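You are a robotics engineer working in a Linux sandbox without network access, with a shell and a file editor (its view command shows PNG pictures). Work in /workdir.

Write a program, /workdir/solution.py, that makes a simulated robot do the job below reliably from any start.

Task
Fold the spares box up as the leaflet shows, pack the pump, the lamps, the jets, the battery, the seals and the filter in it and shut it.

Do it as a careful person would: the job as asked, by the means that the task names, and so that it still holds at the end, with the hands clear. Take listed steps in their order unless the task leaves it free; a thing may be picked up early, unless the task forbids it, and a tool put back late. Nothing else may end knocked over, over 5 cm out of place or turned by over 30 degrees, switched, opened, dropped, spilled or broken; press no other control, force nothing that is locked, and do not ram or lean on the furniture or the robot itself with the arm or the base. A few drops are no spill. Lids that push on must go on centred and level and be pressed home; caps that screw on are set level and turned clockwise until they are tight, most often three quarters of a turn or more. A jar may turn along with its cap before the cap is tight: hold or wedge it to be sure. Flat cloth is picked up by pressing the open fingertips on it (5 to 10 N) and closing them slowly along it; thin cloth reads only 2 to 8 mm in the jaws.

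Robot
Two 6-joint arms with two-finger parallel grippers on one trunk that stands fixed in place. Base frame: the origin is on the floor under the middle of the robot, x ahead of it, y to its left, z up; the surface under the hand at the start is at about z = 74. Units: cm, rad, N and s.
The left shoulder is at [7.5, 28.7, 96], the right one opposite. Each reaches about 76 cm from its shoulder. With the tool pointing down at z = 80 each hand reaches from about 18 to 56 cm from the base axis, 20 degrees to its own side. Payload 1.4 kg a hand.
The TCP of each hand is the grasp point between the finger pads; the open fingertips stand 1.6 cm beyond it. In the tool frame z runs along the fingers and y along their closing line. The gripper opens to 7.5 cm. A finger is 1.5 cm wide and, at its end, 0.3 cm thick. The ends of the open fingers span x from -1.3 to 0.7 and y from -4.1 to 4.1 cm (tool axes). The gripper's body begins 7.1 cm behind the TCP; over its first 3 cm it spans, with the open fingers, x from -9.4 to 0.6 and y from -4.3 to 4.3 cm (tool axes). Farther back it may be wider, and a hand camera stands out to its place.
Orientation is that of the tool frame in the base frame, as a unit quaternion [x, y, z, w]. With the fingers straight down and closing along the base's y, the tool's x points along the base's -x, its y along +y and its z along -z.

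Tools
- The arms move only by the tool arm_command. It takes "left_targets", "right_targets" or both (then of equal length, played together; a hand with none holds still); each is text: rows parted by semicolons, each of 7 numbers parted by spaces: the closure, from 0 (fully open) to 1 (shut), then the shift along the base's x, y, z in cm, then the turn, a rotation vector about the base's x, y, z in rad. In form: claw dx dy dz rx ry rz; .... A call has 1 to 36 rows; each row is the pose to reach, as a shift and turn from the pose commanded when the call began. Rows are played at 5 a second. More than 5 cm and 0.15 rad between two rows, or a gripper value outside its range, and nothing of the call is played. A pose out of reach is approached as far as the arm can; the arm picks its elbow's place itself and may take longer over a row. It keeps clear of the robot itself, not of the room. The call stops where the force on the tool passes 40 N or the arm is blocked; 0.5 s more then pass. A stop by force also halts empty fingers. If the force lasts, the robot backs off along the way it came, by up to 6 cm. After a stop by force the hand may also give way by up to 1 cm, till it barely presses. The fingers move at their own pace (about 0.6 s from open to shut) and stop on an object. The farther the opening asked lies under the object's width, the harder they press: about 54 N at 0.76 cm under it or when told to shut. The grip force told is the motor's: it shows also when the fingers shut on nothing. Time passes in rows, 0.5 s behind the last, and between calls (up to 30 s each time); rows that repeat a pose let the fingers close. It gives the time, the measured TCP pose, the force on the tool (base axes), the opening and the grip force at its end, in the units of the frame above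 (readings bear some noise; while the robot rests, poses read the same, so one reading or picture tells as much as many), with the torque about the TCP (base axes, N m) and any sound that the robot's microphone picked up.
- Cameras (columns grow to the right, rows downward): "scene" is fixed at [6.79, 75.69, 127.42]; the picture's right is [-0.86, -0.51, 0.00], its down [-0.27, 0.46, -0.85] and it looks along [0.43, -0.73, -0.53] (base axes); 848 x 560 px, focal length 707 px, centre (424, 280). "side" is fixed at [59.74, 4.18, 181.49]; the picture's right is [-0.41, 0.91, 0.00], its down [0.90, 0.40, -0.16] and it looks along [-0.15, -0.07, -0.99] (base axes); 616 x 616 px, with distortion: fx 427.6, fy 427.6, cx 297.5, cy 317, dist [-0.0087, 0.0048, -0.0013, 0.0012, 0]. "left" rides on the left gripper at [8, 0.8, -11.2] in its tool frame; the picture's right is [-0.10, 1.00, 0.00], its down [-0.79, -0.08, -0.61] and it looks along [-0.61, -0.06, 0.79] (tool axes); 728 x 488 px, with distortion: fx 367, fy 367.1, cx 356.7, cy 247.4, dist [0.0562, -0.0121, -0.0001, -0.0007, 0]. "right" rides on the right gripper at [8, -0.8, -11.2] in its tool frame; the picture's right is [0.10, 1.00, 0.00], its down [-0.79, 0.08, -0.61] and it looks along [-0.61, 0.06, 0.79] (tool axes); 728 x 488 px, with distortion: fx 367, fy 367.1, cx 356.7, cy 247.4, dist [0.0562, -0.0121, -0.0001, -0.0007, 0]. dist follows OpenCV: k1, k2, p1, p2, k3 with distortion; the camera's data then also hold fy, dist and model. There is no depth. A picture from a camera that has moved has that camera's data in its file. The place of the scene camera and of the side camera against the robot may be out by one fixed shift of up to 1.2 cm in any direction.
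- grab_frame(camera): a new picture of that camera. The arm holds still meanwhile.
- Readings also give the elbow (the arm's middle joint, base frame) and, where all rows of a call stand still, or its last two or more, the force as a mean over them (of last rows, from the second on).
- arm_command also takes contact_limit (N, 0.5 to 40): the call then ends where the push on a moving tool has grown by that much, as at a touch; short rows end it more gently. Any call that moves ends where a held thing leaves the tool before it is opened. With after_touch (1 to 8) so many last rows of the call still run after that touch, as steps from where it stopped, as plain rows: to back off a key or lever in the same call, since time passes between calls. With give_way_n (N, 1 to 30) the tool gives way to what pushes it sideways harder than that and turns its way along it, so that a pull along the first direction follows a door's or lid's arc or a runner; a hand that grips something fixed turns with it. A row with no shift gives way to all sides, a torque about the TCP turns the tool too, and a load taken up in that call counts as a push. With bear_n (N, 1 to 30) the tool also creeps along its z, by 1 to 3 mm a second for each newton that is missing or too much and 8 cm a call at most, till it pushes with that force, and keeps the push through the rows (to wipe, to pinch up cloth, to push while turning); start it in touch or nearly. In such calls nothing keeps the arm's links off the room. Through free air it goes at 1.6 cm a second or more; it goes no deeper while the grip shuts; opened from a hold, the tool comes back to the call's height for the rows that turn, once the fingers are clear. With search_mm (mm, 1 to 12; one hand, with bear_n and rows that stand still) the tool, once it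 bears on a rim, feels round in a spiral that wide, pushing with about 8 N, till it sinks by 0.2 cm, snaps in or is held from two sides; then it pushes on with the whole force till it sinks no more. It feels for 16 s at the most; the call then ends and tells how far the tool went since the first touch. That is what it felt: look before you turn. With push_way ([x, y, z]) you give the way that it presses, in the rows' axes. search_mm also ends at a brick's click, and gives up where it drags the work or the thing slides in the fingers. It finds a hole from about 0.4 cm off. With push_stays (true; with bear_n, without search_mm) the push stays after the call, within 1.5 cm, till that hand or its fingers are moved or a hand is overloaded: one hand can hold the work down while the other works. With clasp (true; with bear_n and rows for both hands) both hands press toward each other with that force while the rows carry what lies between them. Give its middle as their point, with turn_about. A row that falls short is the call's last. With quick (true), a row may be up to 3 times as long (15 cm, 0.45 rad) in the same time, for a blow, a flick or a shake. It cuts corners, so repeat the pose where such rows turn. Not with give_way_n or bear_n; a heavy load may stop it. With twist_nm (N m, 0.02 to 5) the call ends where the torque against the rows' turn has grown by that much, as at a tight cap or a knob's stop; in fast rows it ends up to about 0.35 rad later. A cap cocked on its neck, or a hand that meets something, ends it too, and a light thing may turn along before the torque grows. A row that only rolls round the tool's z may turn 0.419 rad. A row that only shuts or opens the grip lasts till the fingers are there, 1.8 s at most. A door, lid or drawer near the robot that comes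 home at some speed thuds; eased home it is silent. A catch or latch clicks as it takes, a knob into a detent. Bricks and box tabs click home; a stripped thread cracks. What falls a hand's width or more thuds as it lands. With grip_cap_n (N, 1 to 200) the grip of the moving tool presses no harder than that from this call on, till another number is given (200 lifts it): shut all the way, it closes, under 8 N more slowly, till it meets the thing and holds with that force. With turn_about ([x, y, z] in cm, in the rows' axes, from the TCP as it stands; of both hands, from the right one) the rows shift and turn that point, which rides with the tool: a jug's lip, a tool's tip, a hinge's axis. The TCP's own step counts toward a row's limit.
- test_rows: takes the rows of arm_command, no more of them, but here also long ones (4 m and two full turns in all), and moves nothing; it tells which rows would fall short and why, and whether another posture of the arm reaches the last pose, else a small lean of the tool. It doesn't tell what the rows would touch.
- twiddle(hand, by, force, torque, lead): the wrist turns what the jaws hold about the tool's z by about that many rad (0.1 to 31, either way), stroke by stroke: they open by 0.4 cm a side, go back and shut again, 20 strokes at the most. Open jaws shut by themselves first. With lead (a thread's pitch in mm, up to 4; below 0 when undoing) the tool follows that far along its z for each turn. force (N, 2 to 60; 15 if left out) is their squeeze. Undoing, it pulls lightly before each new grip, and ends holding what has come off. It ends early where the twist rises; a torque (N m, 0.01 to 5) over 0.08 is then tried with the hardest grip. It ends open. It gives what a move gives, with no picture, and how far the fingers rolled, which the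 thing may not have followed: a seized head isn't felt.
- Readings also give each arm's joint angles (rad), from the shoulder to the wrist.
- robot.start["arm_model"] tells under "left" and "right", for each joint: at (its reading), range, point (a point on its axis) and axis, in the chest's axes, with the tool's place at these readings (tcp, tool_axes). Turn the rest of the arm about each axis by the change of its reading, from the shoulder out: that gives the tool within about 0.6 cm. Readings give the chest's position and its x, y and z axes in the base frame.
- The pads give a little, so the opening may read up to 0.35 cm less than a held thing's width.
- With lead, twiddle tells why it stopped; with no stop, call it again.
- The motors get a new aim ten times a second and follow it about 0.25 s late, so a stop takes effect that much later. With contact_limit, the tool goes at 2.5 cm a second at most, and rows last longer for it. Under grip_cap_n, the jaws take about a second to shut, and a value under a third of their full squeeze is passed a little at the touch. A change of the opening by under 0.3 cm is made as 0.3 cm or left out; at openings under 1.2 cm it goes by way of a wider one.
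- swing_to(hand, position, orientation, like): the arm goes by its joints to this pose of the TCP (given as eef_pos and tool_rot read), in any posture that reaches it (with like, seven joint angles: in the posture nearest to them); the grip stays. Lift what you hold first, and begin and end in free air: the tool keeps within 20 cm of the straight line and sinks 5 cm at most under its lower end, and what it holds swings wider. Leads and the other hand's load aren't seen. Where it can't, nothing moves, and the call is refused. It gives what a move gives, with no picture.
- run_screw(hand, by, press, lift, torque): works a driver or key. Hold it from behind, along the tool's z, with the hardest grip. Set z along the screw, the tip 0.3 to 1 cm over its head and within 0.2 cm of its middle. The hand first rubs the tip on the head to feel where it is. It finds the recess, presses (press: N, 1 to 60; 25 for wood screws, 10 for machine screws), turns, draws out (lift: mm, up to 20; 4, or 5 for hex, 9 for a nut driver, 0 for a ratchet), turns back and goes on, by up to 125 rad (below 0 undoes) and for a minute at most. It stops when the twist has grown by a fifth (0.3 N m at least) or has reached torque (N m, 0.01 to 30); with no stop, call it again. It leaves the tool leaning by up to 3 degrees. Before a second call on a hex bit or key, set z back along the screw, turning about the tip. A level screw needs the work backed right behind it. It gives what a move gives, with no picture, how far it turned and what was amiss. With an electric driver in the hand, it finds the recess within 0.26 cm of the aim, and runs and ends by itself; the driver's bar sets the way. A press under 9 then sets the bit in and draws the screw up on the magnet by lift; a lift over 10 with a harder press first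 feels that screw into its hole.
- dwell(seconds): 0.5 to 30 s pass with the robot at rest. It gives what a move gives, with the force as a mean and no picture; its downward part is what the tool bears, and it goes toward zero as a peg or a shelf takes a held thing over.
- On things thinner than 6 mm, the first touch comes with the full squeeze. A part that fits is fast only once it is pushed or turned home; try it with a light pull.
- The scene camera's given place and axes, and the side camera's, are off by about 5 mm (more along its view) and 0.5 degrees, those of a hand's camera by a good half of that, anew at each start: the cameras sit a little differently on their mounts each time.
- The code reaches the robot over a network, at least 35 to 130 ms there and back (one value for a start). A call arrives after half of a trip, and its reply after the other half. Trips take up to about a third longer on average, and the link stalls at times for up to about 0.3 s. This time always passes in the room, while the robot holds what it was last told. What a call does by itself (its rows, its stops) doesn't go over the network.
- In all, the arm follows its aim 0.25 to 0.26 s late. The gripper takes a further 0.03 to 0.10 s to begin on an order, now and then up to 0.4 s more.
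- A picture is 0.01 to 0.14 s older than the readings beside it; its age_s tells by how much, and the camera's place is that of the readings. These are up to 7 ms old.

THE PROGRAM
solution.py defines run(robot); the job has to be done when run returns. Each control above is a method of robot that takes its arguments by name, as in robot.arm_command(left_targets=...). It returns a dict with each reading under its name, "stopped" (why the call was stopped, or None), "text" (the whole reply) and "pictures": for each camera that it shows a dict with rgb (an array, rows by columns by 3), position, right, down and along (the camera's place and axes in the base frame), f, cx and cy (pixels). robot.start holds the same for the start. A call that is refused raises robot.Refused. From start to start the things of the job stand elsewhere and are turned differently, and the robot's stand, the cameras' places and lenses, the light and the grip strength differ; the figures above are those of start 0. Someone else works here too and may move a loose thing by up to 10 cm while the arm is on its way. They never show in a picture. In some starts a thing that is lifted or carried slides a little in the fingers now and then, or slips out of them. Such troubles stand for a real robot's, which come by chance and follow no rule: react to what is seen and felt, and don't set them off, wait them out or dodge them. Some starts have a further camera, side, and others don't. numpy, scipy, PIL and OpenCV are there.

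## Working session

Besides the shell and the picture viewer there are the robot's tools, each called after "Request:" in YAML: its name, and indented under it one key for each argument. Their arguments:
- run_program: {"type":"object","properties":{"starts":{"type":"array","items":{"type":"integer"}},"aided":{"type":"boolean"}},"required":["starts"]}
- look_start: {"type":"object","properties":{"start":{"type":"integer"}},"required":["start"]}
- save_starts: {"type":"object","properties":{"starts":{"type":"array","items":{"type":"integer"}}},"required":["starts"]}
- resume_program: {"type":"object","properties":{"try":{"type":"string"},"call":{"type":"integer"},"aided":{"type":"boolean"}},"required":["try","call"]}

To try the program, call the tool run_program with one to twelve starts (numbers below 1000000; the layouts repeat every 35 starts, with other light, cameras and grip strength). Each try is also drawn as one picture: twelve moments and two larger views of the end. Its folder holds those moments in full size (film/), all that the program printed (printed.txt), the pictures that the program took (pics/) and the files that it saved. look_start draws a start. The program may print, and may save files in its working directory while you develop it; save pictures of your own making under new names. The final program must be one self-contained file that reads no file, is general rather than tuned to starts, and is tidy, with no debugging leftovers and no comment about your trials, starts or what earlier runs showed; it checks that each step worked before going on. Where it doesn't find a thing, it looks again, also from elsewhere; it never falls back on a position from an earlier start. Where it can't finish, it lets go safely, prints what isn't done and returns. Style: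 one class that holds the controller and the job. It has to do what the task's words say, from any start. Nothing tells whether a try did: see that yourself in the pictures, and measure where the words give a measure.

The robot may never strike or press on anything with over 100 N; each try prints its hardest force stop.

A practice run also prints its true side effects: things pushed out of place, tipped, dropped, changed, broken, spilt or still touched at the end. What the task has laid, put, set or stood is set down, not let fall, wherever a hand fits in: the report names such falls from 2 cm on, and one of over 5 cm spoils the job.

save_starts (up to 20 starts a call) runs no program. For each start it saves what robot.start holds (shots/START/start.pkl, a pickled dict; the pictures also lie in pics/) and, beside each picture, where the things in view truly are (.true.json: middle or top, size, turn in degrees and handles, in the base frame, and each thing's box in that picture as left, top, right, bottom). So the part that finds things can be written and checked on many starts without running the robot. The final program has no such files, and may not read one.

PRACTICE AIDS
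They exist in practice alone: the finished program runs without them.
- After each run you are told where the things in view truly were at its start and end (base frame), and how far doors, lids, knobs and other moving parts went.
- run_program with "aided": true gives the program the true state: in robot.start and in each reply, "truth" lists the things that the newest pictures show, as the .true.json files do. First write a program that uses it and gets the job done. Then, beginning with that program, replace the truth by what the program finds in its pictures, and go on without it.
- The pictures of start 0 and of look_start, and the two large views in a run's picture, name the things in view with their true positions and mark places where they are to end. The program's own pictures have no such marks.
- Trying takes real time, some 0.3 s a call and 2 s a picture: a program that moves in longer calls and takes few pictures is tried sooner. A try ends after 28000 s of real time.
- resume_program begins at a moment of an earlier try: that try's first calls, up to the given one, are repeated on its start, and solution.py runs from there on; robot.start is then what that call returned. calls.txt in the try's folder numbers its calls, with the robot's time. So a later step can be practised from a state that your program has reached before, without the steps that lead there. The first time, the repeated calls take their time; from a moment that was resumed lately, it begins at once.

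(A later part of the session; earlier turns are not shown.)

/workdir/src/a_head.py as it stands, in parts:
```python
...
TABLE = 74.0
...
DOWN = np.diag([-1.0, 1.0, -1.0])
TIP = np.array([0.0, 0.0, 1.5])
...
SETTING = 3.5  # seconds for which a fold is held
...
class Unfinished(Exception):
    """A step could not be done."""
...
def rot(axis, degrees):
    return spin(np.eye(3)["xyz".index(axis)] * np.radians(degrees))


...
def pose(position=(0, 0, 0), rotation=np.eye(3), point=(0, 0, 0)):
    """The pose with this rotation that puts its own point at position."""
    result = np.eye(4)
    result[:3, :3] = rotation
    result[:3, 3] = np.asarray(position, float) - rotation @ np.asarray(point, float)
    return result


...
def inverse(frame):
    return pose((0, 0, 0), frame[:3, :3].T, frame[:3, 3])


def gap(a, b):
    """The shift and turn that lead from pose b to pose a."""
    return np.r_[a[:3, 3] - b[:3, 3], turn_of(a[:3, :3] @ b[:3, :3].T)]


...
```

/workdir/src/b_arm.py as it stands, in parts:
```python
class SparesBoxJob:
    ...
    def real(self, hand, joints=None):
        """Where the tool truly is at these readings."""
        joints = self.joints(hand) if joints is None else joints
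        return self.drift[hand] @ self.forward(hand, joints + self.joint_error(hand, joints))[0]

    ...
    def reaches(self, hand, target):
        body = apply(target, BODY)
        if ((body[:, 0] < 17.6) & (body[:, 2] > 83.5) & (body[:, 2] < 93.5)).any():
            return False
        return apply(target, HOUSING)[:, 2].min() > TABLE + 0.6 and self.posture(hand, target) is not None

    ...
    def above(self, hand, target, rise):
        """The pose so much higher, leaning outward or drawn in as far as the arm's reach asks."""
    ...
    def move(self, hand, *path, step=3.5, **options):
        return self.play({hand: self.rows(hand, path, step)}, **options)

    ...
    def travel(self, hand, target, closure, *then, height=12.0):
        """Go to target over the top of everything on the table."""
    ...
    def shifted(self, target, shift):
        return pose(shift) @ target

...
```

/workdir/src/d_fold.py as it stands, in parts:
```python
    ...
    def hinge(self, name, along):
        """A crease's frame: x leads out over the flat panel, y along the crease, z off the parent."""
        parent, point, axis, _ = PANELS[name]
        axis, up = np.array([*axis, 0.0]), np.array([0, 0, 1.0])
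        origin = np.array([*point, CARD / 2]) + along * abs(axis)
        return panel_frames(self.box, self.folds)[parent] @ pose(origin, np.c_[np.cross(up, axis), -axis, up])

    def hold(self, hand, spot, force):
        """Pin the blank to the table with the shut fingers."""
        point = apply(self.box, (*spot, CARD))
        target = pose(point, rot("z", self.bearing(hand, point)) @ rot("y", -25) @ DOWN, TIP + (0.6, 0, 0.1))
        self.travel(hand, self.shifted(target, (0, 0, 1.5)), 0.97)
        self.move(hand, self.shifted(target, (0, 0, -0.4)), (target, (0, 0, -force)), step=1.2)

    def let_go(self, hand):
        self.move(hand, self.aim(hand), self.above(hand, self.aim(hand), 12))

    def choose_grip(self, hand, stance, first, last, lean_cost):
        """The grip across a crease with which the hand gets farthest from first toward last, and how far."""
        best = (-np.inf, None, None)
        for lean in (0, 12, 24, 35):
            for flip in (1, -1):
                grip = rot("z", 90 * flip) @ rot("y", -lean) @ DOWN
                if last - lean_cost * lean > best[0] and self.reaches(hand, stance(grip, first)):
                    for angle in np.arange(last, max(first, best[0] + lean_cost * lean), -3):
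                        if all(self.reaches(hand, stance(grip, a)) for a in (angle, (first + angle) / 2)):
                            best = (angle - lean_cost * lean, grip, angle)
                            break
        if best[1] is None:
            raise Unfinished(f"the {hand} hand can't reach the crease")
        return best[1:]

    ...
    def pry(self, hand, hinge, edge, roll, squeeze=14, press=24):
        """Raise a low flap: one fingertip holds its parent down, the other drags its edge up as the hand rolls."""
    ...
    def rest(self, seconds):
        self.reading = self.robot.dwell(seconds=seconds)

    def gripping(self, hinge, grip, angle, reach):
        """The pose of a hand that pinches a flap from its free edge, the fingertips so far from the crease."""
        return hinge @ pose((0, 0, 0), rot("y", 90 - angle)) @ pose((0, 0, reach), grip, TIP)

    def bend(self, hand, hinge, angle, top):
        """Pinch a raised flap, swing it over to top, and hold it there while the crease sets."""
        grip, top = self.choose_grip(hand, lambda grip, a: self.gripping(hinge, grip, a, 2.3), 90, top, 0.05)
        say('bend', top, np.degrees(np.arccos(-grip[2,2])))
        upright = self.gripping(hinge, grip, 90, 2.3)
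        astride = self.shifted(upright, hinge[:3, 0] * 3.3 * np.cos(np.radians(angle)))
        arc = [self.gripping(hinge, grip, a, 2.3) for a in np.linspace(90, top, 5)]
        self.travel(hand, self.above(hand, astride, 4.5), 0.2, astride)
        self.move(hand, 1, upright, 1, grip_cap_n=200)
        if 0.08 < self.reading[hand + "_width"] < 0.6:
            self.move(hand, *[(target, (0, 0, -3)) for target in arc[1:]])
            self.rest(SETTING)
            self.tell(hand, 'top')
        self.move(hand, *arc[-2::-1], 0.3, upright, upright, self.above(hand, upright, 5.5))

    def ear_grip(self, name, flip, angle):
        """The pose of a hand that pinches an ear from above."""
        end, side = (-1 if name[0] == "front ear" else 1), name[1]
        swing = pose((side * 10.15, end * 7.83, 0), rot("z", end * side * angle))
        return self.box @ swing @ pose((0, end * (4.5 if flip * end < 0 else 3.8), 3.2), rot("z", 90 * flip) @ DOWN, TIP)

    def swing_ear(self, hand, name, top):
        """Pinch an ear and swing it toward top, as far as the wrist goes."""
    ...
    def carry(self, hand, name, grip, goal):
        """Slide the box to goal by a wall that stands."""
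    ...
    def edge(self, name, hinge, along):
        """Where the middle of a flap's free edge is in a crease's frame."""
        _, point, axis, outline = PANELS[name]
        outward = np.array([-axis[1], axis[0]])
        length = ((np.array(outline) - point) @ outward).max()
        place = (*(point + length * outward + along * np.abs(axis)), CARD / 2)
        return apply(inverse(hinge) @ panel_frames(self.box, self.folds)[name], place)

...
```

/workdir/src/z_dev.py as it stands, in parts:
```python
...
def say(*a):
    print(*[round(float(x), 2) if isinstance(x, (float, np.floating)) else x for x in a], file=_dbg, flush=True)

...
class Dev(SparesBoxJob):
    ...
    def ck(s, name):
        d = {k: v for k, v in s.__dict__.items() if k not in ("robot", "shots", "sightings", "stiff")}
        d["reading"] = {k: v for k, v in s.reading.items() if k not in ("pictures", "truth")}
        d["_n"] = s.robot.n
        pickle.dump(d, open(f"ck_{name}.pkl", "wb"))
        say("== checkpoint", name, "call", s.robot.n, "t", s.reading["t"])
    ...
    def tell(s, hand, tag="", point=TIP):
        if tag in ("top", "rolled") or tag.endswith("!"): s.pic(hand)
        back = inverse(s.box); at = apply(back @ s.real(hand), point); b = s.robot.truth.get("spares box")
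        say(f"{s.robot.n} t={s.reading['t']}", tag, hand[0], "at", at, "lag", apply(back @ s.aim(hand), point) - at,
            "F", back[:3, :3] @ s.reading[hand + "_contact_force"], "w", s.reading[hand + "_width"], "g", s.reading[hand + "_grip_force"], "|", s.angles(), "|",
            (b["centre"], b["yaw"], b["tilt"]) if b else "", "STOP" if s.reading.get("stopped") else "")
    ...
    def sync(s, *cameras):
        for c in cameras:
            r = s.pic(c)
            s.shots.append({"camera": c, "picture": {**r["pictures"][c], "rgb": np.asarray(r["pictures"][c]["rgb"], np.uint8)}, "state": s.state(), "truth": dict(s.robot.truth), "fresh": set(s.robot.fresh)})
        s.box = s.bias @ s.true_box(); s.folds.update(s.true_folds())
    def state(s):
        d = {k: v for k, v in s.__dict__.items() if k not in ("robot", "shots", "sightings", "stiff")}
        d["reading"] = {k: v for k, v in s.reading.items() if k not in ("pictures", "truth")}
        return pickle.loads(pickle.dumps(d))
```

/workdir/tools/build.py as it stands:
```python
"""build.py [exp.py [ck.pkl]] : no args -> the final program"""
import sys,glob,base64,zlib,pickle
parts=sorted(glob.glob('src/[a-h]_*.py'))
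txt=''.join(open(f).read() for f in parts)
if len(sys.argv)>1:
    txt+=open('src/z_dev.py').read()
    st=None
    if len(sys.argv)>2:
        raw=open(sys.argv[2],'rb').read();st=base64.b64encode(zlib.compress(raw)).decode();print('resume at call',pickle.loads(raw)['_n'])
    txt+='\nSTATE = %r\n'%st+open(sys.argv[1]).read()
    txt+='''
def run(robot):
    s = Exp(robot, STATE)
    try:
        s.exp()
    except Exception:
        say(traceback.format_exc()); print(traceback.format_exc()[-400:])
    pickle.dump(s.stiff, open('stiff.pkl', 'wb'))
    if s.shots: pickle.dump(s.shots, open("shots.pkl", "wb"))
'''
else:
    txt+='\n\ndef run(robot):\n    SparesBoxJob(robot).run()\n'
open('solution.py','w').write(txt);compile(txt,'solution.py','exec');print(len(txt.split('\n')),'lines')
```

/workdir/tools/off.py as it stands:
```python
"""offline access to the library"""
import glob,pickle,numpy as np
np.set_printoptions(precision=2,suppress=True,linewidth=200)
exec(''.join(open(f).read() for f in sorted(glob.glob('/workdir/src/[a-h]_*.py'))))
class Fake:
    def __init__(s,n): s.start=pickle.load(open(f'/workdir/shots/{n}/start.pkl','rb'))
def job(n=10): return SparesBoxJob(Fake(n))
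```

View /workdir/tmp/m.png

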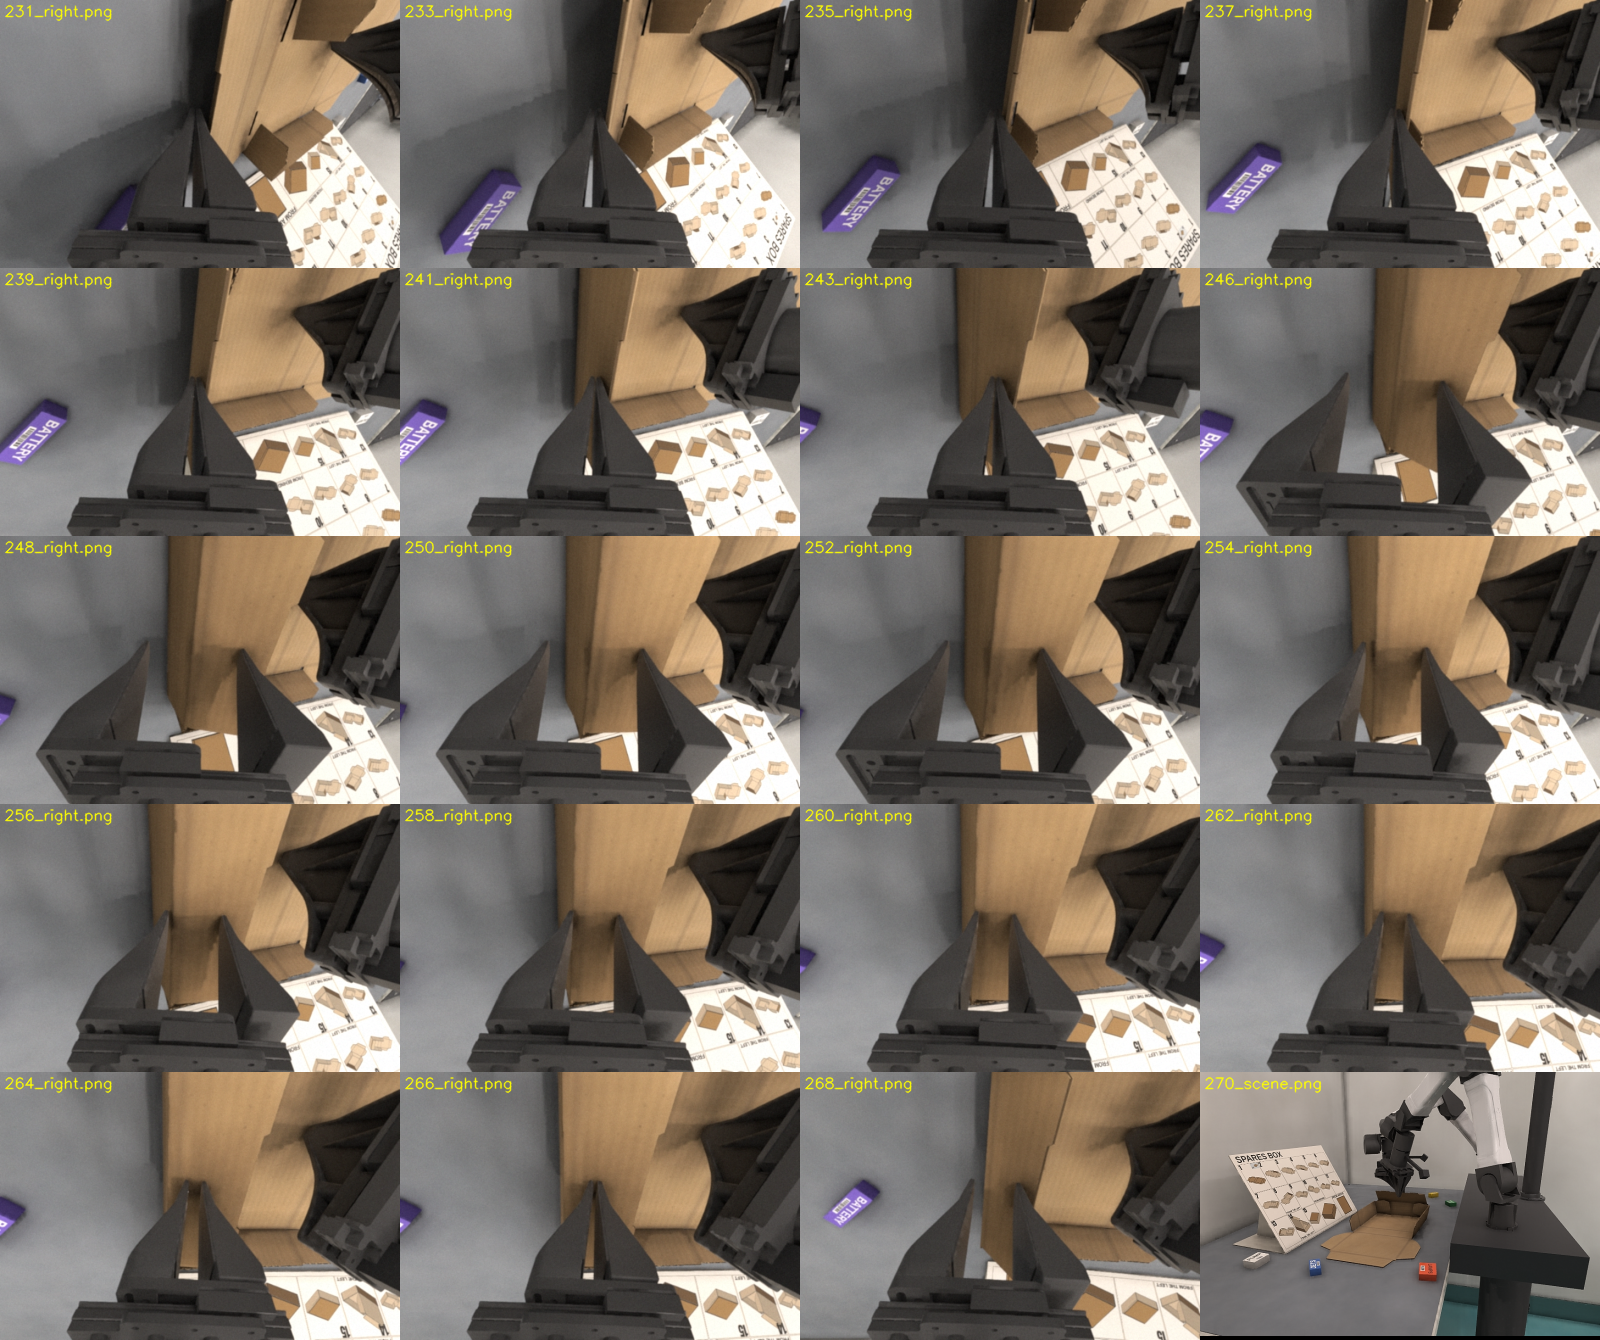

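```bash
cd /workdir && cat exp/x7.py exp/x8.py exp/x10.py; for r in 023 024 025 026 027 028 031 032; do echo "#### $r"; grep -v "^ *File\|^ *[~^]" runs/${r}_start10/dbg.txt | sed -E 's/ (aim-at|lag) \[[^]]*\]//; s/ M \[[^]]*\]//; s/ rot \[[^]]*\]//' | cut -c1-125 | grep -v "up[0-9]\|touch\|press" | head -26; done
```

```text
class Exp(Dev):
    def now(s,n): return s.robot.truth['spares box '+n]['now']
    def exp(s):
        h='right';B=s.box;G=rot('z',90)@DOWN
        s.move(h,s.box@pose((12,-4,7),G,TIP));s.pic(h)
        H=s.hinge(('side',1),-4)
        for k in range(5):
            a=s.now('right side')
            if a>35:break
            s.pry(h,H,5.3,a,G,18 if a<3.5 else 42);s.pic(h);s.tell(h,'free')
        s.ck('pried')
        a=s.now('right side')
        T=s.straddle(H,5.3,a,G)[0]
        s.move(h,s.shifted(T,(0,0,5)),s.shifted(T,(0,0,-.3)),step=2);s.move(h,(T,(0,0,-10)),step=1);s.tell(h,'down')
        s.move(h,1,(s.gripping(H,G,90,0.15),(0,0,-10)),1,step=1,grip_cap_n=200);s.pic(h);s.tell(h,'pinch')
        s.move(h,(s.gripping(H,G,120,0.4),(0,0,-3)));s.pic(h);s.tell(h,'120')
        s.move(h,s.gripping(H,G,80,0.4),0.6,s.gripping(H,G,80,2.5));s.pic(h);s.tell(h,'open')
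        for top in (135,145,152):
            a=s.now('right side')
            s.move(h,s.gripping(H,G,a,2.5),1);s.tell(h,'pinch')
            s.move(h,*[(s.gripping(H,G,x,2.5),(0,0,-2)) for x in np.linspace(a,top,6)[1:]]);s.pic(h);s.tell(h,'top%d'%top)
            s.move(h,*[s.gripping(H,G,x,2.5) for x in np.linspace(top,85,6)[1:]],0.6);s.pic(h);s.tell(h,'open')
        s.move(h,s.gripping(H,G,90,9));s.pic(h);s.tell(h,'off')
        s.ck('side')
        s.reading=s.robot.dwell(seconds=30);s.pic(h);s.tell(h)
class Exp(Dev):
    def exp(s):
        h='right';G=rot('z',90)@DOWN;N=('side',1)
        s.bias=np.eye(4)
        for top,hold in ((112,20),(134,5),(134,5),(134,10),(134,20),(134,30)):
            s.sync(h);H=s.hinge(N,-3);a=s.folds[N];say('rest',a)
            T=s.shifted(s.gripping(H,G,90,2.5),H[:3,0]*3.5*np.cos(np.radians(a)))
            s.move(h,0.2,s.shifted(T,(0,0,4)),T)
            s.move(h,1,s.gripping(H,G,90,2.5),1,grip_cap_n=200)
            s.move(h,*[(s.gripping(H,G,x,2.5),(0,0,-3)) for x in np.linspace(90,top,4)[1:]])
            if hold: s.reading=s.robot.dwell(seconds=hold)
            s.pic(h);s.tell(h,'top%d %d'%(top,hold))
            s.move(h,*[s.gripping(H,G,x,2.5) for x in np.linspace(top,90,4)[1:]],0.1,s.gripping(H,G,90,2.5),s.gripping(H,G,90,2.5),s.gripping(H,G,90,8))
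        s.sync(h);H=s.hinge(N,-3);a=s.folds[N];say('rest',a)
        s.ck('side')
        s.reading=s.robot.dwell(seconds=30);s.pic(h);s.tell(h)
class Exp(Dev):
    def exp(s):
        h='right';s.sync(h)
        s.move('left',pose((30,36,92),DOWN))
        r=s.robot.test_rows(right_targets="0 -30 0 0 0 0 0");say(r)
        for P in (4,10):
            s.sync(h);s.hold(h,(0,3),P);s.tell(h,'held!')
            T=s.aim(h)
            for k in (1,2,3):
                s.move(h,(s.shifted(T,(0.7*k,-2*k,0)),(0.15*P,-0.4*P,-P)),step=1);s.tell(h,'drag!')
            s.let_go(h);s.tell(h,'free!')
        say({k:v for k,v in s.reading.items() if k!='truth'})
#### 023
--- (10.15, -5) [[0, 24]] 22 14 None
39 t=55.7 open r at [15.1  -5.58  4.71] F [-0.07  1.1  -1.  ] w 7.49 g 0.1 | S+=4 | ([35.0, 1.3, 74.1], -8.0, 0) 
40 t=58.6 flat r at [13.88 -2.92  3.53] F [ 0.69  0.11 -1.  ] w 7.49 g 0.1 | S+=4 | ([35.0, 1.3, 74.1], -8.0, 0) 
--- (10.15, -5) [[0, 4], [8], [12], [16], [20], [24]] 22 12 0.3
44 t=65.1 pos r at [15.64 -4.64 -0.08] F [ 0.97  0.25 22.9 ] w 7.1 g 16.9 | S+=5 | ([35.0, 1.3, 74.1], -8.0, 0) 
52 t=73.2 open r at [14.89 -5.22  4.18] F [ 1.83  1.9  -0.6 ] w 7.49 g 0.0 | S+=10 | ([35.0, 1.3, 74.1], -8.0, 0) 
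53 t=76.2 flat r at [13.83 -3.07  3.81] F [0.43 0.47 0.1 ] w 7.46 g 0.1 | S+=8 | ([35.1, 1.3, 74.1], -8.0, 0) 
--- (10.15, -5) [[0, 4], [8], [12], [16], [20], [24]] 22 14 None
64 t=90.7 open r at [14.8  -5.69  4.04] F [ 1.13 -0.74 -1.6 ] w 7.49 g 0.1 | S+=13 | ([35.0, 1.3, 74.1], -8.0, 0) 
65 t=93.6 flat r at [13.81 -3.22  3.27] F [-0.08  1.2  -0.3 ] w 7.49 g 0.1 | S+=10 | ([35.0, 1.3, 74.1], -8.0, 0) 
--- (10.15, -5) [[0, 4], [8], [12], [16], [20], [24]] 22 14 None
76 t=106.7 open r at [14.61 -5.89  4.03] F [-0.32  0.76 -0.7 ] w 7.49 g 0.0 | S+=14 | ([34.8, 1.4, 74.1], -9.0, 0) 
Traceback (most recent call last):
<run_path>.Unfinished: the right hand can't reach [48. -4. 79.]

#### 024
--- (10.15, -5) [[0, 16], [24], [34]] 22 12 0.3
37 t=51.5 pos r at [15.39 -4.94 -0.13] F [ 0.89  1.45 21.9 ] w 6.92 g 13.3 |  | ([34.9, 1.3, 74.1], -9.0, 0) 
42 t=56.9 open r at [14.43 -5.44  5.93] F [-0.23  0.17 -1.3 ] w 7.49 g 0.0 | S+=4 | ([34.9, 1.3, 74.1], -9.0, 0) 
--- (10.15, -5) [[0, 16], [24], [34]] 22 12 0.3
46 t=64.0 pos r at [15.39 -4.8  -0.09] F [ 1.74  1.18 22.3 ] w 6.86 g 17.0 | S+=4 | ([34.9, 1.3, 74.1], -9.0, 0) 
51 t=69.2 open r at [14.45 -5.33  5.69] F [ 0.33 -0.15 -0.1 ] w 7.49 g 0.0 | S+=4 | ([34.9, 1.3, 74.1], -9.0, 0) 
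--- (10.15, -5) [[0, 16], [24], [34]] 22 12 0.3
   ! stopped 55 stopped in row 1 (right hand): the force on the tool passed its limit at 40 N (the readings are from after th
55 t=75.3 pos r at [15.2  -5.06  0.64] F [ 1.12 -0.03  0.  ] w 6.45 g 0.0 | S+=6 | ([34.6, 1.3, 74.2], -9.0, 0) STOP
60 t=81.8 open r at [14.5  -5.29  4.9 ] F [-0.19  0.58 -1.5 ] w 7.49 g 0.0 | S+=6 | ([34.6, 1.3, 74.1], -9.0, 0) 
--- (10.15, -5) [[0, 16], [24], [34]] 22 12 0.3
64 t=88.2 pos r at [15.19 -4.66 -0.02] F [ 0.88  2.16 24.6 ] w 6.34 g 15.6 | S+=6 | ([34.7, 1.3, 74.1], -9.0, 0) 
69 t=93.5 open r at [14.4  -4.86  4.87] F [ 0.09  2.04 -0.7 ] w 7.49 g 0.1 | S+=14 | ([34.7, 1.3, 74.1], -9.0, 0) 
== checkpoint pried call 72 t 101.1
73 t=103.6 down r at [16.59 -4.7   0.23] F [-2.7  -2.85  3.3 ] w 7.49 g 0.0 | S+=14 | ([34.7, 1.3, 74.1], -9.0, 0) 
74 t=104.8 in r at [16.42 -4.65  0.28] F [ 0.65 -2.23  2.5 ] w 7.49 g 0.1 | S+=14 | ([34.7, 1.3, 74.1], -9.0, 0) 
75 t=105.8 in r at [15.69 -4.57  0.26] F [ 3.12 -0.53  1.3 ] w 7.49 g 0.0 | S+=14 | ([34.7, 1.3, 74.1], -9.0, 0) 
76 t=106.6 a15 r at [15.12 -4.78  0.34] F [1.3 0.1 0.6] w 7.49 g 0.0 | S+=14 | ([34.7, 1.3, 74.1], -9.0, 0) 
77 t=107.3 a30 r at [14.55 -4.87  0.91] F [ 2.74  2.55 -2.  ] w 7.49 g 0.0 | S+=20 | ([34.6, 1.3, 74.1], -9.0, 0) 
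78 t=108.1 a45 r at [14.25 -4.91  1.58] F [ 3.06 -0.13 -1.3 ] w 7.49 g 0.2 | S+=29 | ([34.6, 1.3, 74.1], -9.0, 0) 
79 t=108.9 a60 r at [13.9  -4.92  2.03] F [ 4.2   0.35 -1.6 ] w 7.49 g 0.3 | S+=34 | ([34.6, 1.3, 74.1], -9.0, 0) 
81 t=110.2 top75 r at [13.54 -4.9   2.98] F [ 4.15 -0.67 -1.8 ] w 7.49 g 0.0 | S+=42 | ([34.6, 1.3, 74.2], -9.0, 0) 
83 t=111.9 back r at [14.66 -4.76  1.83] F [-1.36 -2.34  0.1 ] w 7.49 g 0.1 | S+=22 | ([34.6, 1.3, 74.1], -9.0, 0) 
85 t=114.1 top90 r at [13.33 -4.73  3.69] F [ 4.46 -0.02 -1.4 ] w 7.49 g 0.3 | S+=45 | ([34.6, 1.3, 74.1], -9.0, 0) 
87 t=116.2 back r at [14.77 -4.74  1.82] F [-0.88 -0.84 -0.5 ] w 7.49 g 0.2 | S+=21 | ([34.6, 1.3, 74.1], -9.0, 0) 
89 t=119.4 top110 r at [12.87 -4.73  4.12] F [ 6.08 -0.68  0.1 ] w 7.49 g 0.1 | S+=51 | ([34.6, 1.3, 74.1], -9.0, 0) 
#### 025
36 t=50.5 squeezed r at [11.95 -3.93  0.07] F [-1.28 -0.2  23.4 ] w 6.97 g 13.0 |  | ([34.9, 1.3, 74.1], -9.0, 0) 
38 t=52.5 rolled r at [10.85 -4.01  1.08] F [-2.12 -0.02 17.9 ] w 5.17 g 0.1 | S+=4 | ([35.0, 1.3, 74.1], -9.0, 0) 
40 t=55.3 free r at [12.03 -3.84  7.47] F [-3.02 -2.69  0.  ] w 7.49 g 0.0 | S+=4 | ([35.0, 1.3, 74.1], -9.0, 0) 
43 t=60.2 squeezed r at [11.98 -3.95  0.15] F [-0.36  0.35 23.9 ] w 7.15 g 9.6 | S+=5 | ([35.0, 1.3, 74.1], -9.0, 0) 
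45 t=62.4 rolled r at [10.71 -3.9   2.14] F [ 0.35  0.36 18.5 ] w 5.41 g 0.6 | S+=51 | ([34.5, 1.5, 74.1], -9.0, 0) 
47 t=65.6 free r at [12.2  -4.17  7.42] F [-3.55 -2.57  0.4 ] w 7.46 g 0.0 | S+=24 | ([34.3, 1.6, 74.2], -9.0, 0) 
50 t=71.0 squeezed r at [11.36 -4.03  0.1 ] F [-1.54 -2.46 23.9 ] w 5.82 g 8.9 | S+=24 | ([34.4, 1.6, 74.1], -9.0, 0) 
52 t=73.2 rolled r at [10.32 -4.04  1.82] F [ 1.43 -0.08 15.8 ] w 4.34 g 10.5 | S+=71 | ([34.0, 1.8, 74.1], -10.0, 0) 
54 t=76.4 free r at [11.94 -3.94  7.36] F [-2.73 -3.96  0.  ] w 7.49 g 0.0 | S+=32 | ([34.0, 1.8, 74.1], -10.0, 0) 
57 t=83.5 squeezed r at [10.46 -4.16  0.06] F [-1.52  1.99 24.3 ] w 4.29 g 8.5 | S+=47 | ([34.1, 1.8, 74.1], -10.0, 0) 
59 t=86.5 rolled r at [ 9.13 -4.25  1.25] F [-1.19 -0.79 17.8 ] w 2.78 g 0.1 | S+=104 | ([34.1, 1.8, 74.1], -10.0, 0) 
61 t=89.8 free r at [11.47 -3.86  7.41] F [-2.25 -2.47 -0.3 ] w 7.49 g 0.1 | S+=53 | ([34.1, 1.8, 74.1], -10.0, 0) 
== checkpoint pried call 61 t 89.8
63 t=92.6 down r at [10.17 -3.89  0.37] F [ 1.77  0.98 12.7 ] w 7.46 g 0.0 | S+=53 | ([34.1, 1.8, 74.1], -10.0, 0) 
65 t=94.3 pinch r at [ 8.93 -4.06  0.42] F [-2.18  0.37 10.8 ] w 0.21 g 59.9 | S+=87 | ([33.7, 1.9, 74.1], -10.0, 0) 
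67 t=96.2 120 r at [ 8.69 -3.82  0.73] F [2.19 4.18 9.7 ] w 0.23 g 60.5 | bk=-1 S+=112 fr=1 | ([33.7, 1.9, 74.3], -10.0, 1) 
69 t=98.6 open r at [10.47 -4.09  2.44] F [ 2.6   3.44 -0.5 ] w 3.02 g 0.2 | bk?=-1 S+=58 fr=1 | ([34.3, 1.8, 74.2], -9.0, 0)
Traceback (most recent call last):
<run_path>.Unfinished: the right hand can't reach [46. -5. 78.]

#### 026
rest 53.2
64 t=92.2 pinch r at [10.12 -2.95  2.9 ] F [-0.31 -0.56  1.3 ] w 0.21 g 59.8 | S+=89 | ([34.2, 2.1, 74.2], -10.0, 0) 
66 t=94.2 top130 r at [ 8.36 -3.05  2.31] F [-0.2  -0.03  4.9 ] w 0.21 g 60.4 | S+=129 | ([34.2, 2.1, 74.1], -10.0, 0) 
rest 65.3
70 t=99.5 pinch r at [ 9.98 -3.45  2.6 ] F [0.28 1.27 0.1 ] w 0.21 g 59.9 | S+=89 | ([34.1, 2.2, 74.2], -10.0, 0) 
72 t=101.5 top130 r at [ 8.42 -3.41  2.03] F [ 0.01 -1.22  3.5 ] w 0.21 g 59.8 | S+=129 | ([34.1, 2.2, 74.2], -10.0, 0) 
rest 68.5
76 t=107.3 pinch r at [ 9.97 -3.12  2.61] F [ 0.51 -0.01  0.  ] w 0.21 g 60.0 | S+=89 | ([34.3, 2.5, 74.2], -10.0, 0) 
79 t=119.8 top130 r at [ 8.33 -3.16  2.06] F [-1.59 -0.79  3.8 ] w 0.21 g 59.0 | S+=129 | ([34.3, 2.5, 74.1], -10.0, 0) 
rest 76.0
83 t=125.6 pinch r at [10.05 -3.34  2.2 ] F [ 0.61  0.01 -0.6 ] w 0.21 g 59.3 | S+=89 | ([34.4, 2.6, 74.2], -10.0, 0) 
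85 t=128.2 top150 r at [ 8.24 -2.9   1.77] F [ 0.5  -2.86  8.8 ] w 0.31 g 60.1 | S+=143 F+=-8 B+=-8 W-=1 | ([34.2, 3.0, 74.3]
rest 79.9
== checkpoint r80 call 87 t 131.6
89 t=135.6 down r at [ 7.66 -2.93  0.91] F [ 0.74  0.43 24.9 ] w 7.44 g 0.1 | S+=80 F+=-1 B+=-1 W-=1 | ([34.4, 3.1, 74.1], -1
90 t=137.4 rolled r at [ 6.19 -3.11  2.7 ] F [-0.05  0.3  25.8 ] w 7.33 g 0.0 | S+=82 F+=-1 B+=-1 W-=1 | ([34.4, 3.1, 74.1], 
92 t=138.8 w r at [ 5.57 -3.04  2.04] F [-0.6  0.5 25.9] w 5.38 g 0.1 | S+=80 F+=-1 B+=-1 W-?=1 S-=1 | ([34.4, 3.1, 74.1], -1
94 t=140.2 w r at [ 4.9  -3.13  1.44] F [ 0.47 -1.54 25.8 ] w 3.85 g 0.1 | S+=80 F+=-1 B+=-1 W-?=1 S-=1 | ([34.4, 3.1, 74.1],
96 t=141.7 w r at [ 4.72 -3.12  1.13] F [-1.12 -1.11 25.8 ] w 2.89 g 0.0 | S+=80 F+=-1 B+=-1 W-?=1 S-=1 | ([34.4, 3.1, 74.1],
98 t=143.1 w r at [ 4.35 -3.19  0.77] F [-0.86 -0.86 26.2 ] w 1.85 g 0.0 | S+=80 F+=-1 B+=-1 W-?=1 S-=1 | ([34.4, 3.1, 74.1],
100 t=144.5 w r at [ 4.24 -3.18  0.61] F [-0.79 -1.26 26.1 ] w 1.3 g 0.1 | S+=80 F+=-1 B+=-1 W-?=1 S-=1 | ([34.4, 3.1, 74.1],
103 t=148.0 free r at [ 7.66 -2.63  7.8 ] F [-1.83 -2.86  0.4 ] w 7.49 g 0.1 | S+=63 F+=-1 B+=-1 W-=1 S-?=1 | ([34.4, 3.0, 74
== checkpoint side call 103 t 148.0
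105 t=178.6  r at [ 7.79 -2.57  7.84] F [ 0.27 -0.36 -0.3 ] w 7.49 g 0.1 | S+=63 F+=-1 B+=-1 W-=1 S-?=1 | ([34.4, 3.0, 74.2],
#### 027
rest 53.2
67 t=114.5 top112 20 r at [ 9.06 -2.99  2.67] F [0.18 0.13 4.  ] w 0.21 g 59.6 | S+=111 | ([34.2, 2.1, 74.1], -10.0, 0) 
rest 65.1
74 t=127.9 top134 5 r at [ 8.42 -3.2   1.98] F [ 0.4  -2.27  3.1 ] w 0.21 g 59.7 | S+=133 | ([34.4, 2.1, 74.1], -10.0, 0) 
rest 77.8
81 t=142.1 top134 5 r at [ 8.23 -3.44  1.54] F [ 0.21 -1.18  2.7 ] w 0.21 g 59.8 | S+=133 | ([33.9, 2.5, 74.1], -10.0, 0) 
rest 78.5
88 t=161.3 top134 10 r at [ 8.41 -3.39  1.65] F [-0.38 -1.89  2.9 ] w 0.21 g 59.5 | S+=133 | ([33.8, 2.9, 74.2], -10.0, 0) 
rest 78.5
95 t=190.2 top134 20 r at [ 8.31 -3.2   1.81] F [ 0.65 -0.8   2.7 ] w 0.21 g 60.3 | S+=133 | ([33.8, 3.4, 74.1], -11.0, 0) 
rest 78.9
102 t=229.3 top134 30 r at [ 8.41 -3.14  1.76] F [ 1.04 -0.12  3.2 ] w 0.21 g 60.1 | S+=133 | ([33.6, 3.8, 74.1], -10.0, 0) 
rest 79.0
== checkpoint side call 104 t 232.9
106 t=263.5  r at [10.21 -3.2   8.12] F [ 0.23  0.45 -0.2 ] w 6.71 g 0.1 | S+=79 | ([33.7, 4.0, 74.2], -10.0, 0) 
#### 028
107 t=237.7 held l at [ 0.41 17.86  0.76] F [-2.49  0.27 13.  ] w 0.08 g 2.4 | S+=79 | ([33.7, 4.0, 74.2], -10.0, 0) 
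ear plan 1 -0.2 149.0
109 t=240.7 pinch r at [ 10.04 -12.11   3.  ] F [ 1.01  1.19 -0.4 ] w 0.21 g 59.9 | S+=89 fr=1 bk=-3 lid=2 | ([33.6, 4.0, 74.
112 t=250.2 top r at [ 7.56 -4.11  3.11] F [-0.42 -0.48 -0.6 ] w 0.21 g 59.7 | S+=90 F+=146 fr=1 | ([33.6, 4.0, 74.2], -10.0,
114 t=254.2 free r at [ 5.66 -7.87  7.67] F [-0.42 -0.48  0.1 ] w 3.69 g 0.1 | S+=79 F+=84 fr=1 bk=-1 | ([33.6, 4.0, 74.2], -
== checkpoint ear1 call 115 t 256.2
117 t=259.4 free r at [-11.89  -3.92  10.92] F [ 0.49  1.81 -0.1 ] w 3.69 g 0.1 | S+?=79 F+?=84 fr=1 bk=-1 F-=1 | ([33.6, 4.0
   ! 118 right hand out of reach, approached as far as the arm can: row 3 (row 3: the arm would meet the robot's body; short 
   ! stopped 119 stopped in row 10 (right hand): the arm was blocked (hand on something outside); the commanded pose is now t
   ! 120 right hand out of reach, approached as far as the arm can: row 1 (row 1: the arm would meet the robot's body; short 
122 t=266.1 rolled r at [-8.75 -1.75  2.17] F [ 0.28  1.88 -0.4 ] w 3.59 g 0.2 | S+?=79 F+?=84 fr=1 F-=1 | ([33.7, 4.0, 74.1]
124 t=268.8 free r at [-9.57 -1.41 11.66] F [ 0.09 -1.1  -1.3 ] w 7.49 g 0.1 | S+?=79 F+?=84 fr?=1 F-=1 | ([33.7, 4.0, 74.1],
   ! 126 right hand out of reach, approached as far as the arm can: row 6 (row 6: the arm would meet the robot's body; short 
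129 t=274.7 rolled r at [-7.49 -0.69  4.36] F [-0.72 -1.65  0.4 ] w 2.99 g 0.0 | S+?=79 F+=84 fr=1 F-=1 | ([33.7, 4.0, 74.1],
131 t=277.6 free r at [-8.08 -0.28 14.2 ] F [ 0.5  -1.13  0.  ] w 7.46 g 0.1 | S+?=79 F+?=84 fr?=1 F-=1 | ([33.7, 4.0, 74.1],
136 t=283.9 rolled r at [-7.59 -0.6   4.53] F [-1.54 -2.2   0.9 ] w 3.56 g 0.0 | S+?=79 F+=84 fr=1 F-=1 | ([33.7, 4.0, 74.1],
138 t=286.6 free r at [-8.06 -0.21 14.22] F [ 0.39  0.07 -1.4 ] w 7.49 g 0.1 | S+?=79 F+?=84 fr?=1 F-=1 | ([33.7, 4.0, 74.1],
143 t=293.3 rolled r at [-7.63 -0.8   4.51] F [-1.16 -2.03  0.7 ] w 2.99 g 0.1 | S+?=79 F+=84 fr=1 F-=1 | ([33.7, 4.0, 74.1],
145 t=296.0 free r at [-8.42 -0.03 14.23] F [-0.03  0.2  -0.8 ] w 7.49 g 0.0 | S+?=79 F+?=84 fr?=1 F-=1 | ([33.7, 4.0, 74.1],
150 t=302.4 rolled r at [-7.52 -0.5   4.38] F [-0.03 -0.41  0.1 ] w 3.3 g 0.0 | S+?=79 F+=84 fr=1 F-=1 | ([33.7, 4.0, 74.1], 
152 t=305.1 free r at [-8.23 -0.24 14.3 ] F [ 0.03  0.41 -0.4 ] w 7.46 g 0.1 | S+?=79 F+?=84 fr?=1 F-=1 | ([33.7, 4.0, 74.1],
157 t=311.4 rolled r at [-7.49 -0.56  4.38] F [ 0.35 -0.24  0.8 ] w 3.56 g 0.1 | S+?=79 F+=84 fr=1 F-=1 | ([33.7, 4.0, 74.1],
159 t=314.1 free r at [-8.06 -0.01 14.43] F [0.95 2.1  0.  ] w 7.49 g 0.1 | S+?=79 F+?=84 fr?=1 F-=1 | ([33.7, 4.0, 74.1], -1
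164 t=320.9 rolled r at [-7.72 -0.66  4.61] F [-2.11 -2.4   0.3 ] w 2.99 g 0.0 | S+?=79 F+=84 fr=1 F-=1 | ([33.7, 4.0, 74.1],
== checkpoint side2 call 165 t 323.6
167 t=326.5 held l at [ 0.43 18.12  0.75] F [ 0.78 -0.98 11.4 ] w 0.03 g 0.0 | S+?=79 F+?=84 fr?=1 F-?=1 | ([33.7, 4.0, 74.2]
#### 031
122 t=267.1 carried r at [ 9.58 -4.7   7.62] F [2.95 2.75 0.  ] w 5.28 g 0.1 | F+=84 S+=79 | ([37.2, 1.5, 74.2], -1.0, 0) 
123 t=267.1 free r at [ 9.58 -4.7   7.62] F [2.95 2.75 0.  ] w 5.28 g 0.1 | F+=84 S+=79 | ([37.2, 1.5, 74.2], -1.0, 0) 
128 t=275.8 rolled r at [-11.59  -3.83   1.17] F [-0.8  -0.11 18.8 ] w 5.17 g 0.0 | F+=84 S+?=79 S-=7 F-=1 | ([37.3, 1.5, 74.
130 t=278.5 free r at [-12.35  -4.1    6.98] F [ 1.76  2.13 -1.1 ] w 7.49 g 0.0 | F+?=84 S+?=79 S-=7 F-=1 | ([37.3, 1.5, 74.1
135 t=285.2 rolled r at [-11.11  -3.86   2.28] F [-3.48 -1.46 19.6 ] w 5.51 g 2.4 | F+=84 S+?=79 S-=59 F-=1 | ([37.5, 1.6, 74
137 t=288.5 free r at [-12.44  -4.24   6.77] F [ 0.6 -0.8 -2.3] w 7.49 g 0.0 | F+?=84 S+?=79 S-=26 F-=1 | ([37.7, 1.6, 74.1],
Traceback (most recent call last):
<run_path>.Unfinished: the right hand can't reach [28. -2. 78.]

#### 032
122 t=266.7 carried r at [ 9.7  -4.81  7.48] F [ 1.37  1.52 -1.  ] w 5.28 g 0.2 | F+=84 S+=79 | ([37.0, 1.6, 74.2], -1.0, 0) 
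123 t=266.7 free r at [ 9.7  -4.81  7.48] F [ 1.37  1.52 -1.  ] w 5.28 g 0.2 | F+=84 S+=79 | ([37.0, 1.6, 74.2], -1.0, 0) 
pry 18.0 0.0
128 t=275.6 rolled r at [-11.86  -3.73   1.27] F [ 1.08  1.42 20.4 ] w 5.28 g 0.0 | F+?=84 S+?=79 S-=7 F-=1 | ([37.1, 1.6, 74
130 t=278.3 free r at [-12.36  -4.21   6.99] F [ 0.69  0.61 -0.6 ] w 7.49 g 0.1 | F+?=84 S+?=79 S-=7 F-=1 | ([37.1, 1.6, 74.1
pry 42.0 0.0
136 t=288.1 rolled r at [-11.24  -3.82   2.22] F [-0.02  1.   19.7 ] w 4.84 g 14.1 | F+=84 S+?=79 S-=52 F-=1 | ([37.8, 1.8, 7
138 t=291.4 free r at [-12.71  -4.35   6.81] F [-0.3 -0.1 -0.9] w 7.49 g 0.0 | F+?=84 S+?=79 S-=26 F-=1 | ([37.8, 1.8, 74.1],
pry 39.0 0.0
144 t=301.4 rolled r at [-10.22  -3.89   1.38] F [ 1.9  2.3 17.6] w 2.89 g 0.1 | F+=84 S+?=79 S-=103 | ([37.7, 1.8, 74.1], 0.
146 t=304.6 free r at [-11.36  -4.25   6.91] F [ 0.6 -0.4 -1.5] w 7.49 g 0.0 | F+=84 S+?=79 S-=55 | ([37.7, 1.8, 74.1], 0.0, 
bend 136.0 24.0
151 t=314.1 top r at [-6.78 -3.3   2.88] F [2.8 0.7 7.4] w 0.21 g 59.7 | F+=84 fr=2 S+?=79 bk=-2 S-=131 F-=-2 | ([39.4, 2.3, 
153 t=317.7 free r at [-11.76  -4.76   8.01] F [ 0.79  0.31 -2.1 ] w 5.28 g 0.1 | F+=84 fr=1 S+?=79 bk?=-2 S-=74 F-=-1 | ([39
bend 136.0 24.0
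158 t=326.6 top r at [-8.44 -4.    2.16] F [-0.49 -0.61  4.  ] w 0.21 g 59.9 | F+=84 fr=1 S+?=79 S-=135 F-=-1 | ([39.6, 2.1, 
160 t=330.2 free r at [-10.56  -4.01   7.6 ] F [-0.31  0.19 -1.7 ] w 5.28 g 0.1 | F+=84 fr=1 S+?=79 S-=79 F-=-1 | ([39.7, 2.0
== checkpoint side2 call 160 t 330.2
162 t=334.3 held l at [ 0.2  17.63  0.7 ] F [ 0.35 -1.29 12.4 ] w 0.23 g 0.1 | F+?=84 fr?=1 S+?=79 S-=79 F-=-1 | ([39.7, 2.0,
ear plan -1 13.6 152.0
164 t=342.3 pinch r at [ -9.39 -11.64   3.18] F [-1.1  -0.04 -0.2 ] w 0.21 g 60.0 | F+?=84 fr=1 S+?=79 S-=90 F-=14 | ([39.7, 
167 t=351.7 top r at [-8.42 -4.28  3.38] F [ 0.72 -0.68  0.  ] w 0.21 g 59.6 | F+?=84 fr=1 S+?=79 lid=1 bk=-1 S-=90 F-=151 | 
169 t=355.8 free r at [-6.24 -7.81  7.93] F [-0.19 -0.41 -0.1 ] w 3.8 g 0.1 | F+?=84 fr=1 S+?=79 S-=79 F-=87 | ([39.7, 2.0, 7
== checkpoint ear2 call 171 t 357.8
```

```bash
cd /workdir
cat > tmp/r2.py <<'E'
import sys;sys.path.insert(0,'tools')
from off import *
J=job(10)
def best(hand,side,along):
    H=J.hinge(('side',side),along);r=(0,None)
    for lean in (0,12,24,35,45):
        for flip in (1,-1):
            g=rot('z',90*flip)@rot('y',-lean)@DOWN
            if not J.reaches(hand,J.gripping(H,g,90,2.3)):continue
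            for a in range(153,max(120,r[0]),-3):
                if J.reaches(hand,J.gripping(H,g,a,2.3)): r=(a,lean*flip);break
    return r
for side in (-1,1):
  for yaw in (0,-10,-20,-30):
    for y in (-10,-4,2,8):
        print(side,yaw,y,end=': ')
        for x in (35,38,41,44):
            J.box=pose((x,y,74),rot('z',yaw));print(best('right',side,-4),end=' ')
        print()
E
time python3 tmp/r2.py
```

```text
-1 0 -10: (147, -24) (147, -35) (144, -45) (141, -45) 
-1 0 -4: (147, -24) (147, -35) (144, -35) (144, -45) 
-1 0 2: (147, -24) (147, -35) (144, -35) (144, -45) 
-1 0 8: (147, -35) (147, -35) (144, -35) (144, -45) 
-1 -10 -10: (150, -12) (147, -24) (147, -35) (144, -35) 
-1 -10 -4: (150, -12) (147, -24) (147, -24) (147, -35) 
-1 -10 2: (147, -12) (147, -24) (147, -24) (147, -35) 
-1 -10 8: (147, -24) (147, -24) (147, -35) (147, -35) 
-1 -20 -10: (150, 0) (150, -12) (147, -24) (147, -24) 
-1 -20 -4: (147, 0) (150, -12) (147, -24) (147, -24) 
-1 -20 2: (147, -24) (150, -12) (147, -24) (147, -24) 
-1 -20 8: (147, -24) (147, -12) (147, -24) (147, -24) 
-1 -30 -10: (150, 0) (150, 0) (150, -12) (147, -12) 
-1 -30 -4: (150, 0) (150, -12) (150, -12) (147, -12) 
-1 -30 2: (150, 0) (150, -12) (150, -12) (147, -12) 
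-1 -30 8: (147, 0) (150, -12) (150, -12) (147, -24) 
1 0 -10: (150, 0) (150, 0) (150, 0) (150, 0) 
1 0 -4: (150, 0) (150, 0) (150, 0) (150, 0) 
1 0 2: (150, 0) (150, 12) (150, 12) (147, 24) 
1 0 8: (150, 12) (147, 24) (147, 24) (147, 35) 
1 -10 -10: (150, 0) (150, 0) (150, 0) (150, 0) 
1 -10 -4: (150, 0) (150, 0) (150, 0) (150, 12) 
1 -10 2: (150, 0) (150, 0) (150, 12) (147, 24) 
1 -10 8: (150, 12) (150, 12) (147, 24) (147, 24) 
1 -20 -10: (150, 0) (150, 0) (150, 0) (150, 0) 
1 -20 -4: (150, 0) (150, 0) (150, 0) (150, 0) 
1 -20 2: (150, 0) (150, 0) (150, 12) (150, 12) 
1 -20 8: (150, 0) (150, 12) (150, 12) (147, 24) 
1 -30 -10: (150, 0) (150, 0) (150, 0) (150, 0) 
1 -30 -4: (150, 0) (150, 0) (150, 0) (150, 0) 
1 -30 2: (150, 0) (150, 0) (150, 0) (150, 12) 
1 -30 8: (150, 0) (150, 0) (150, 12) (150, 12) 
real	0m11.456s
user	0m11.492s
sys	0m0.051s
```

```bash
cd /workdir && python3 - <<'E'
s=open('src/d_fold.py').read()
a=s.index("    def bend(self");b=s.index("    def ear_grip")
s=s[:a]+'''    def bend(self, hand, hinge, angle, top, reach=2.5):
        """Pinch a raised flap, swing it over to top, and hold it there while the crease sets."""
        grip, top = self.choose_grip(hand, lambda grip, a: self.gripping(hinge, grip, a, reach), 90, top, 0.05)
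        say('bend', top, np.degrees(np.arccos(-grip[2,2])))
        upright = self.gripping(hinge, grip, 90, reach)
        astride = self.shifted(upright, hinge[:3, 0] * 3.3 * np.cos(np.radians(angle)))
        arc = [self.gripping(hinge, grip, a, reach) for a in np.linspace(90, top, 5)]
        self.travel(hand, self.above(hand, astride, 4.5), 0.2, astride)
        self.move(hand, 1, upright, 1, grip_cap_n=200)
        if 0.08 < self.reading[hand + "_width"] < 0.6:
            self.move(hand, *[(target, (0, 0, -3)) for target in arc[1:]])
            self.rest(SETTING)
            self.tell(hand, 'top'); say('   roll short', np.degrees(gap(arc[-1], self.real(hand))[3:] @ hinge[:3, :3]))
        self.move(hand, *arc[-2::-1], 0.3, upright, upright, self.above(hand, upright, 5.5))

    def raise_flap(self, hand, name, along, wanted, top):
        """Work a flap until it stands at the wanted angle by itself."""
        for _ in range(9):
            self.look(hand)
            angle, hinge = self.folds[name], self.hinge(name, along)
            if angle >= wanted:
                return
            if angle < 40:
                self.pry(hand, hinge, self.edge(name, hinge, along), 18 if angle < 3.5 else 42)
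            else:
                self.bend(hand, hinge, angle, top)
        raise Unfinished(f"the {name} doesn't stay up")

    def tilt(self, hand, top):
        """Pitch the box by a side, so that the table bends the flat front wall up."""
        crease = self.hinge("front", 0)
        swings = [crease @ pose((0, 0, 0), rot("y", a)) @ inverse(crease) for a in np.linspace(0, top, 5)]
        grips = [self.gripping(self.hinge(("side", side), -4), rot("z", 90 * flip) @ rot("y", -lean) @ DOWN, 90, 2.3)
                 for lean in (0, 12) for side in (-1, 1) for flip in (1, -1)]
        upright = next(grip for grip in grips if all(self.reaches(hand, swing @ grip) for swing in swings))
        arc = [swing @ upright for swing in swings]
        self.travel(hand, self.above(hand, upright, 4.5), 0.3, upright)
        self.move(hand, 1, grip_cap_n=200)
        self.move(hand, *[(target, (0, 0, -2)) for target in arc[1:]], step=2)
        self.rest(SETTING)
        self.move(hand, *arc[-2::-1], step=2)
        self.move(hand, 0.3, upright, upright, self.above(hand, upright, 5.5))

'''+s[b:]
s=s.replace("for lean in (0, 12, 24, 35):","for lean in (0, 12, 24, 35, 43):").replace("max(first, best[0] + lean_cost * lean), -3)","max(first, best[0] + lean_cost * lean), -2)")
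open('src/d_fold.py','w').write(s)
s=open('src/z_dev.py').read()
s=s.replace("    def state(s):","    def look(s, hand):\n        s.sync(hand); s.tell(hand, 'look')\n    def state(s):")
open('src/z_dev.py','w').write(s)
E
cat > exp/x14.py <<'E'
class Exp(Dev):
    def exp(s):
        h='right';s.bias=s.box@inverse(pose((34.9,1.3,TABLE),rot('z',-9)))
        s.move(h,s.box@pose((12,-4,7),rot('z',90)@DOWN,TIP))
        for side in (1,-1):
            s.raise_flap(h,('side',side),-4,85.5,150)
            s.ck('side%d'%side)
            s.hold('left',(0,18),12)
            N=('front ear',side)
            s.swing_ear(h,N,152);s.look(h)
            s.let_go('left');s.move('left',pose((28,44,96),DOWN))
            if side>0:
                s.carry(h,('side',1),rot('z',90)@DOWN,pose((36.5,0,74),rot('z',-8)))
                s.travel(h,s.box@pose((-11,-4,8),rot('z',-90)@DOWN,TIP),0)
        s.ck('ear2')
        s.tilt(h,36);s.look(h)
        s.ck('tilted')
E
python3 tools/build.py exp/x14.py runs/010_start10/ck_cal.pkl
```

```text
resume at call 31
1021 lines
```

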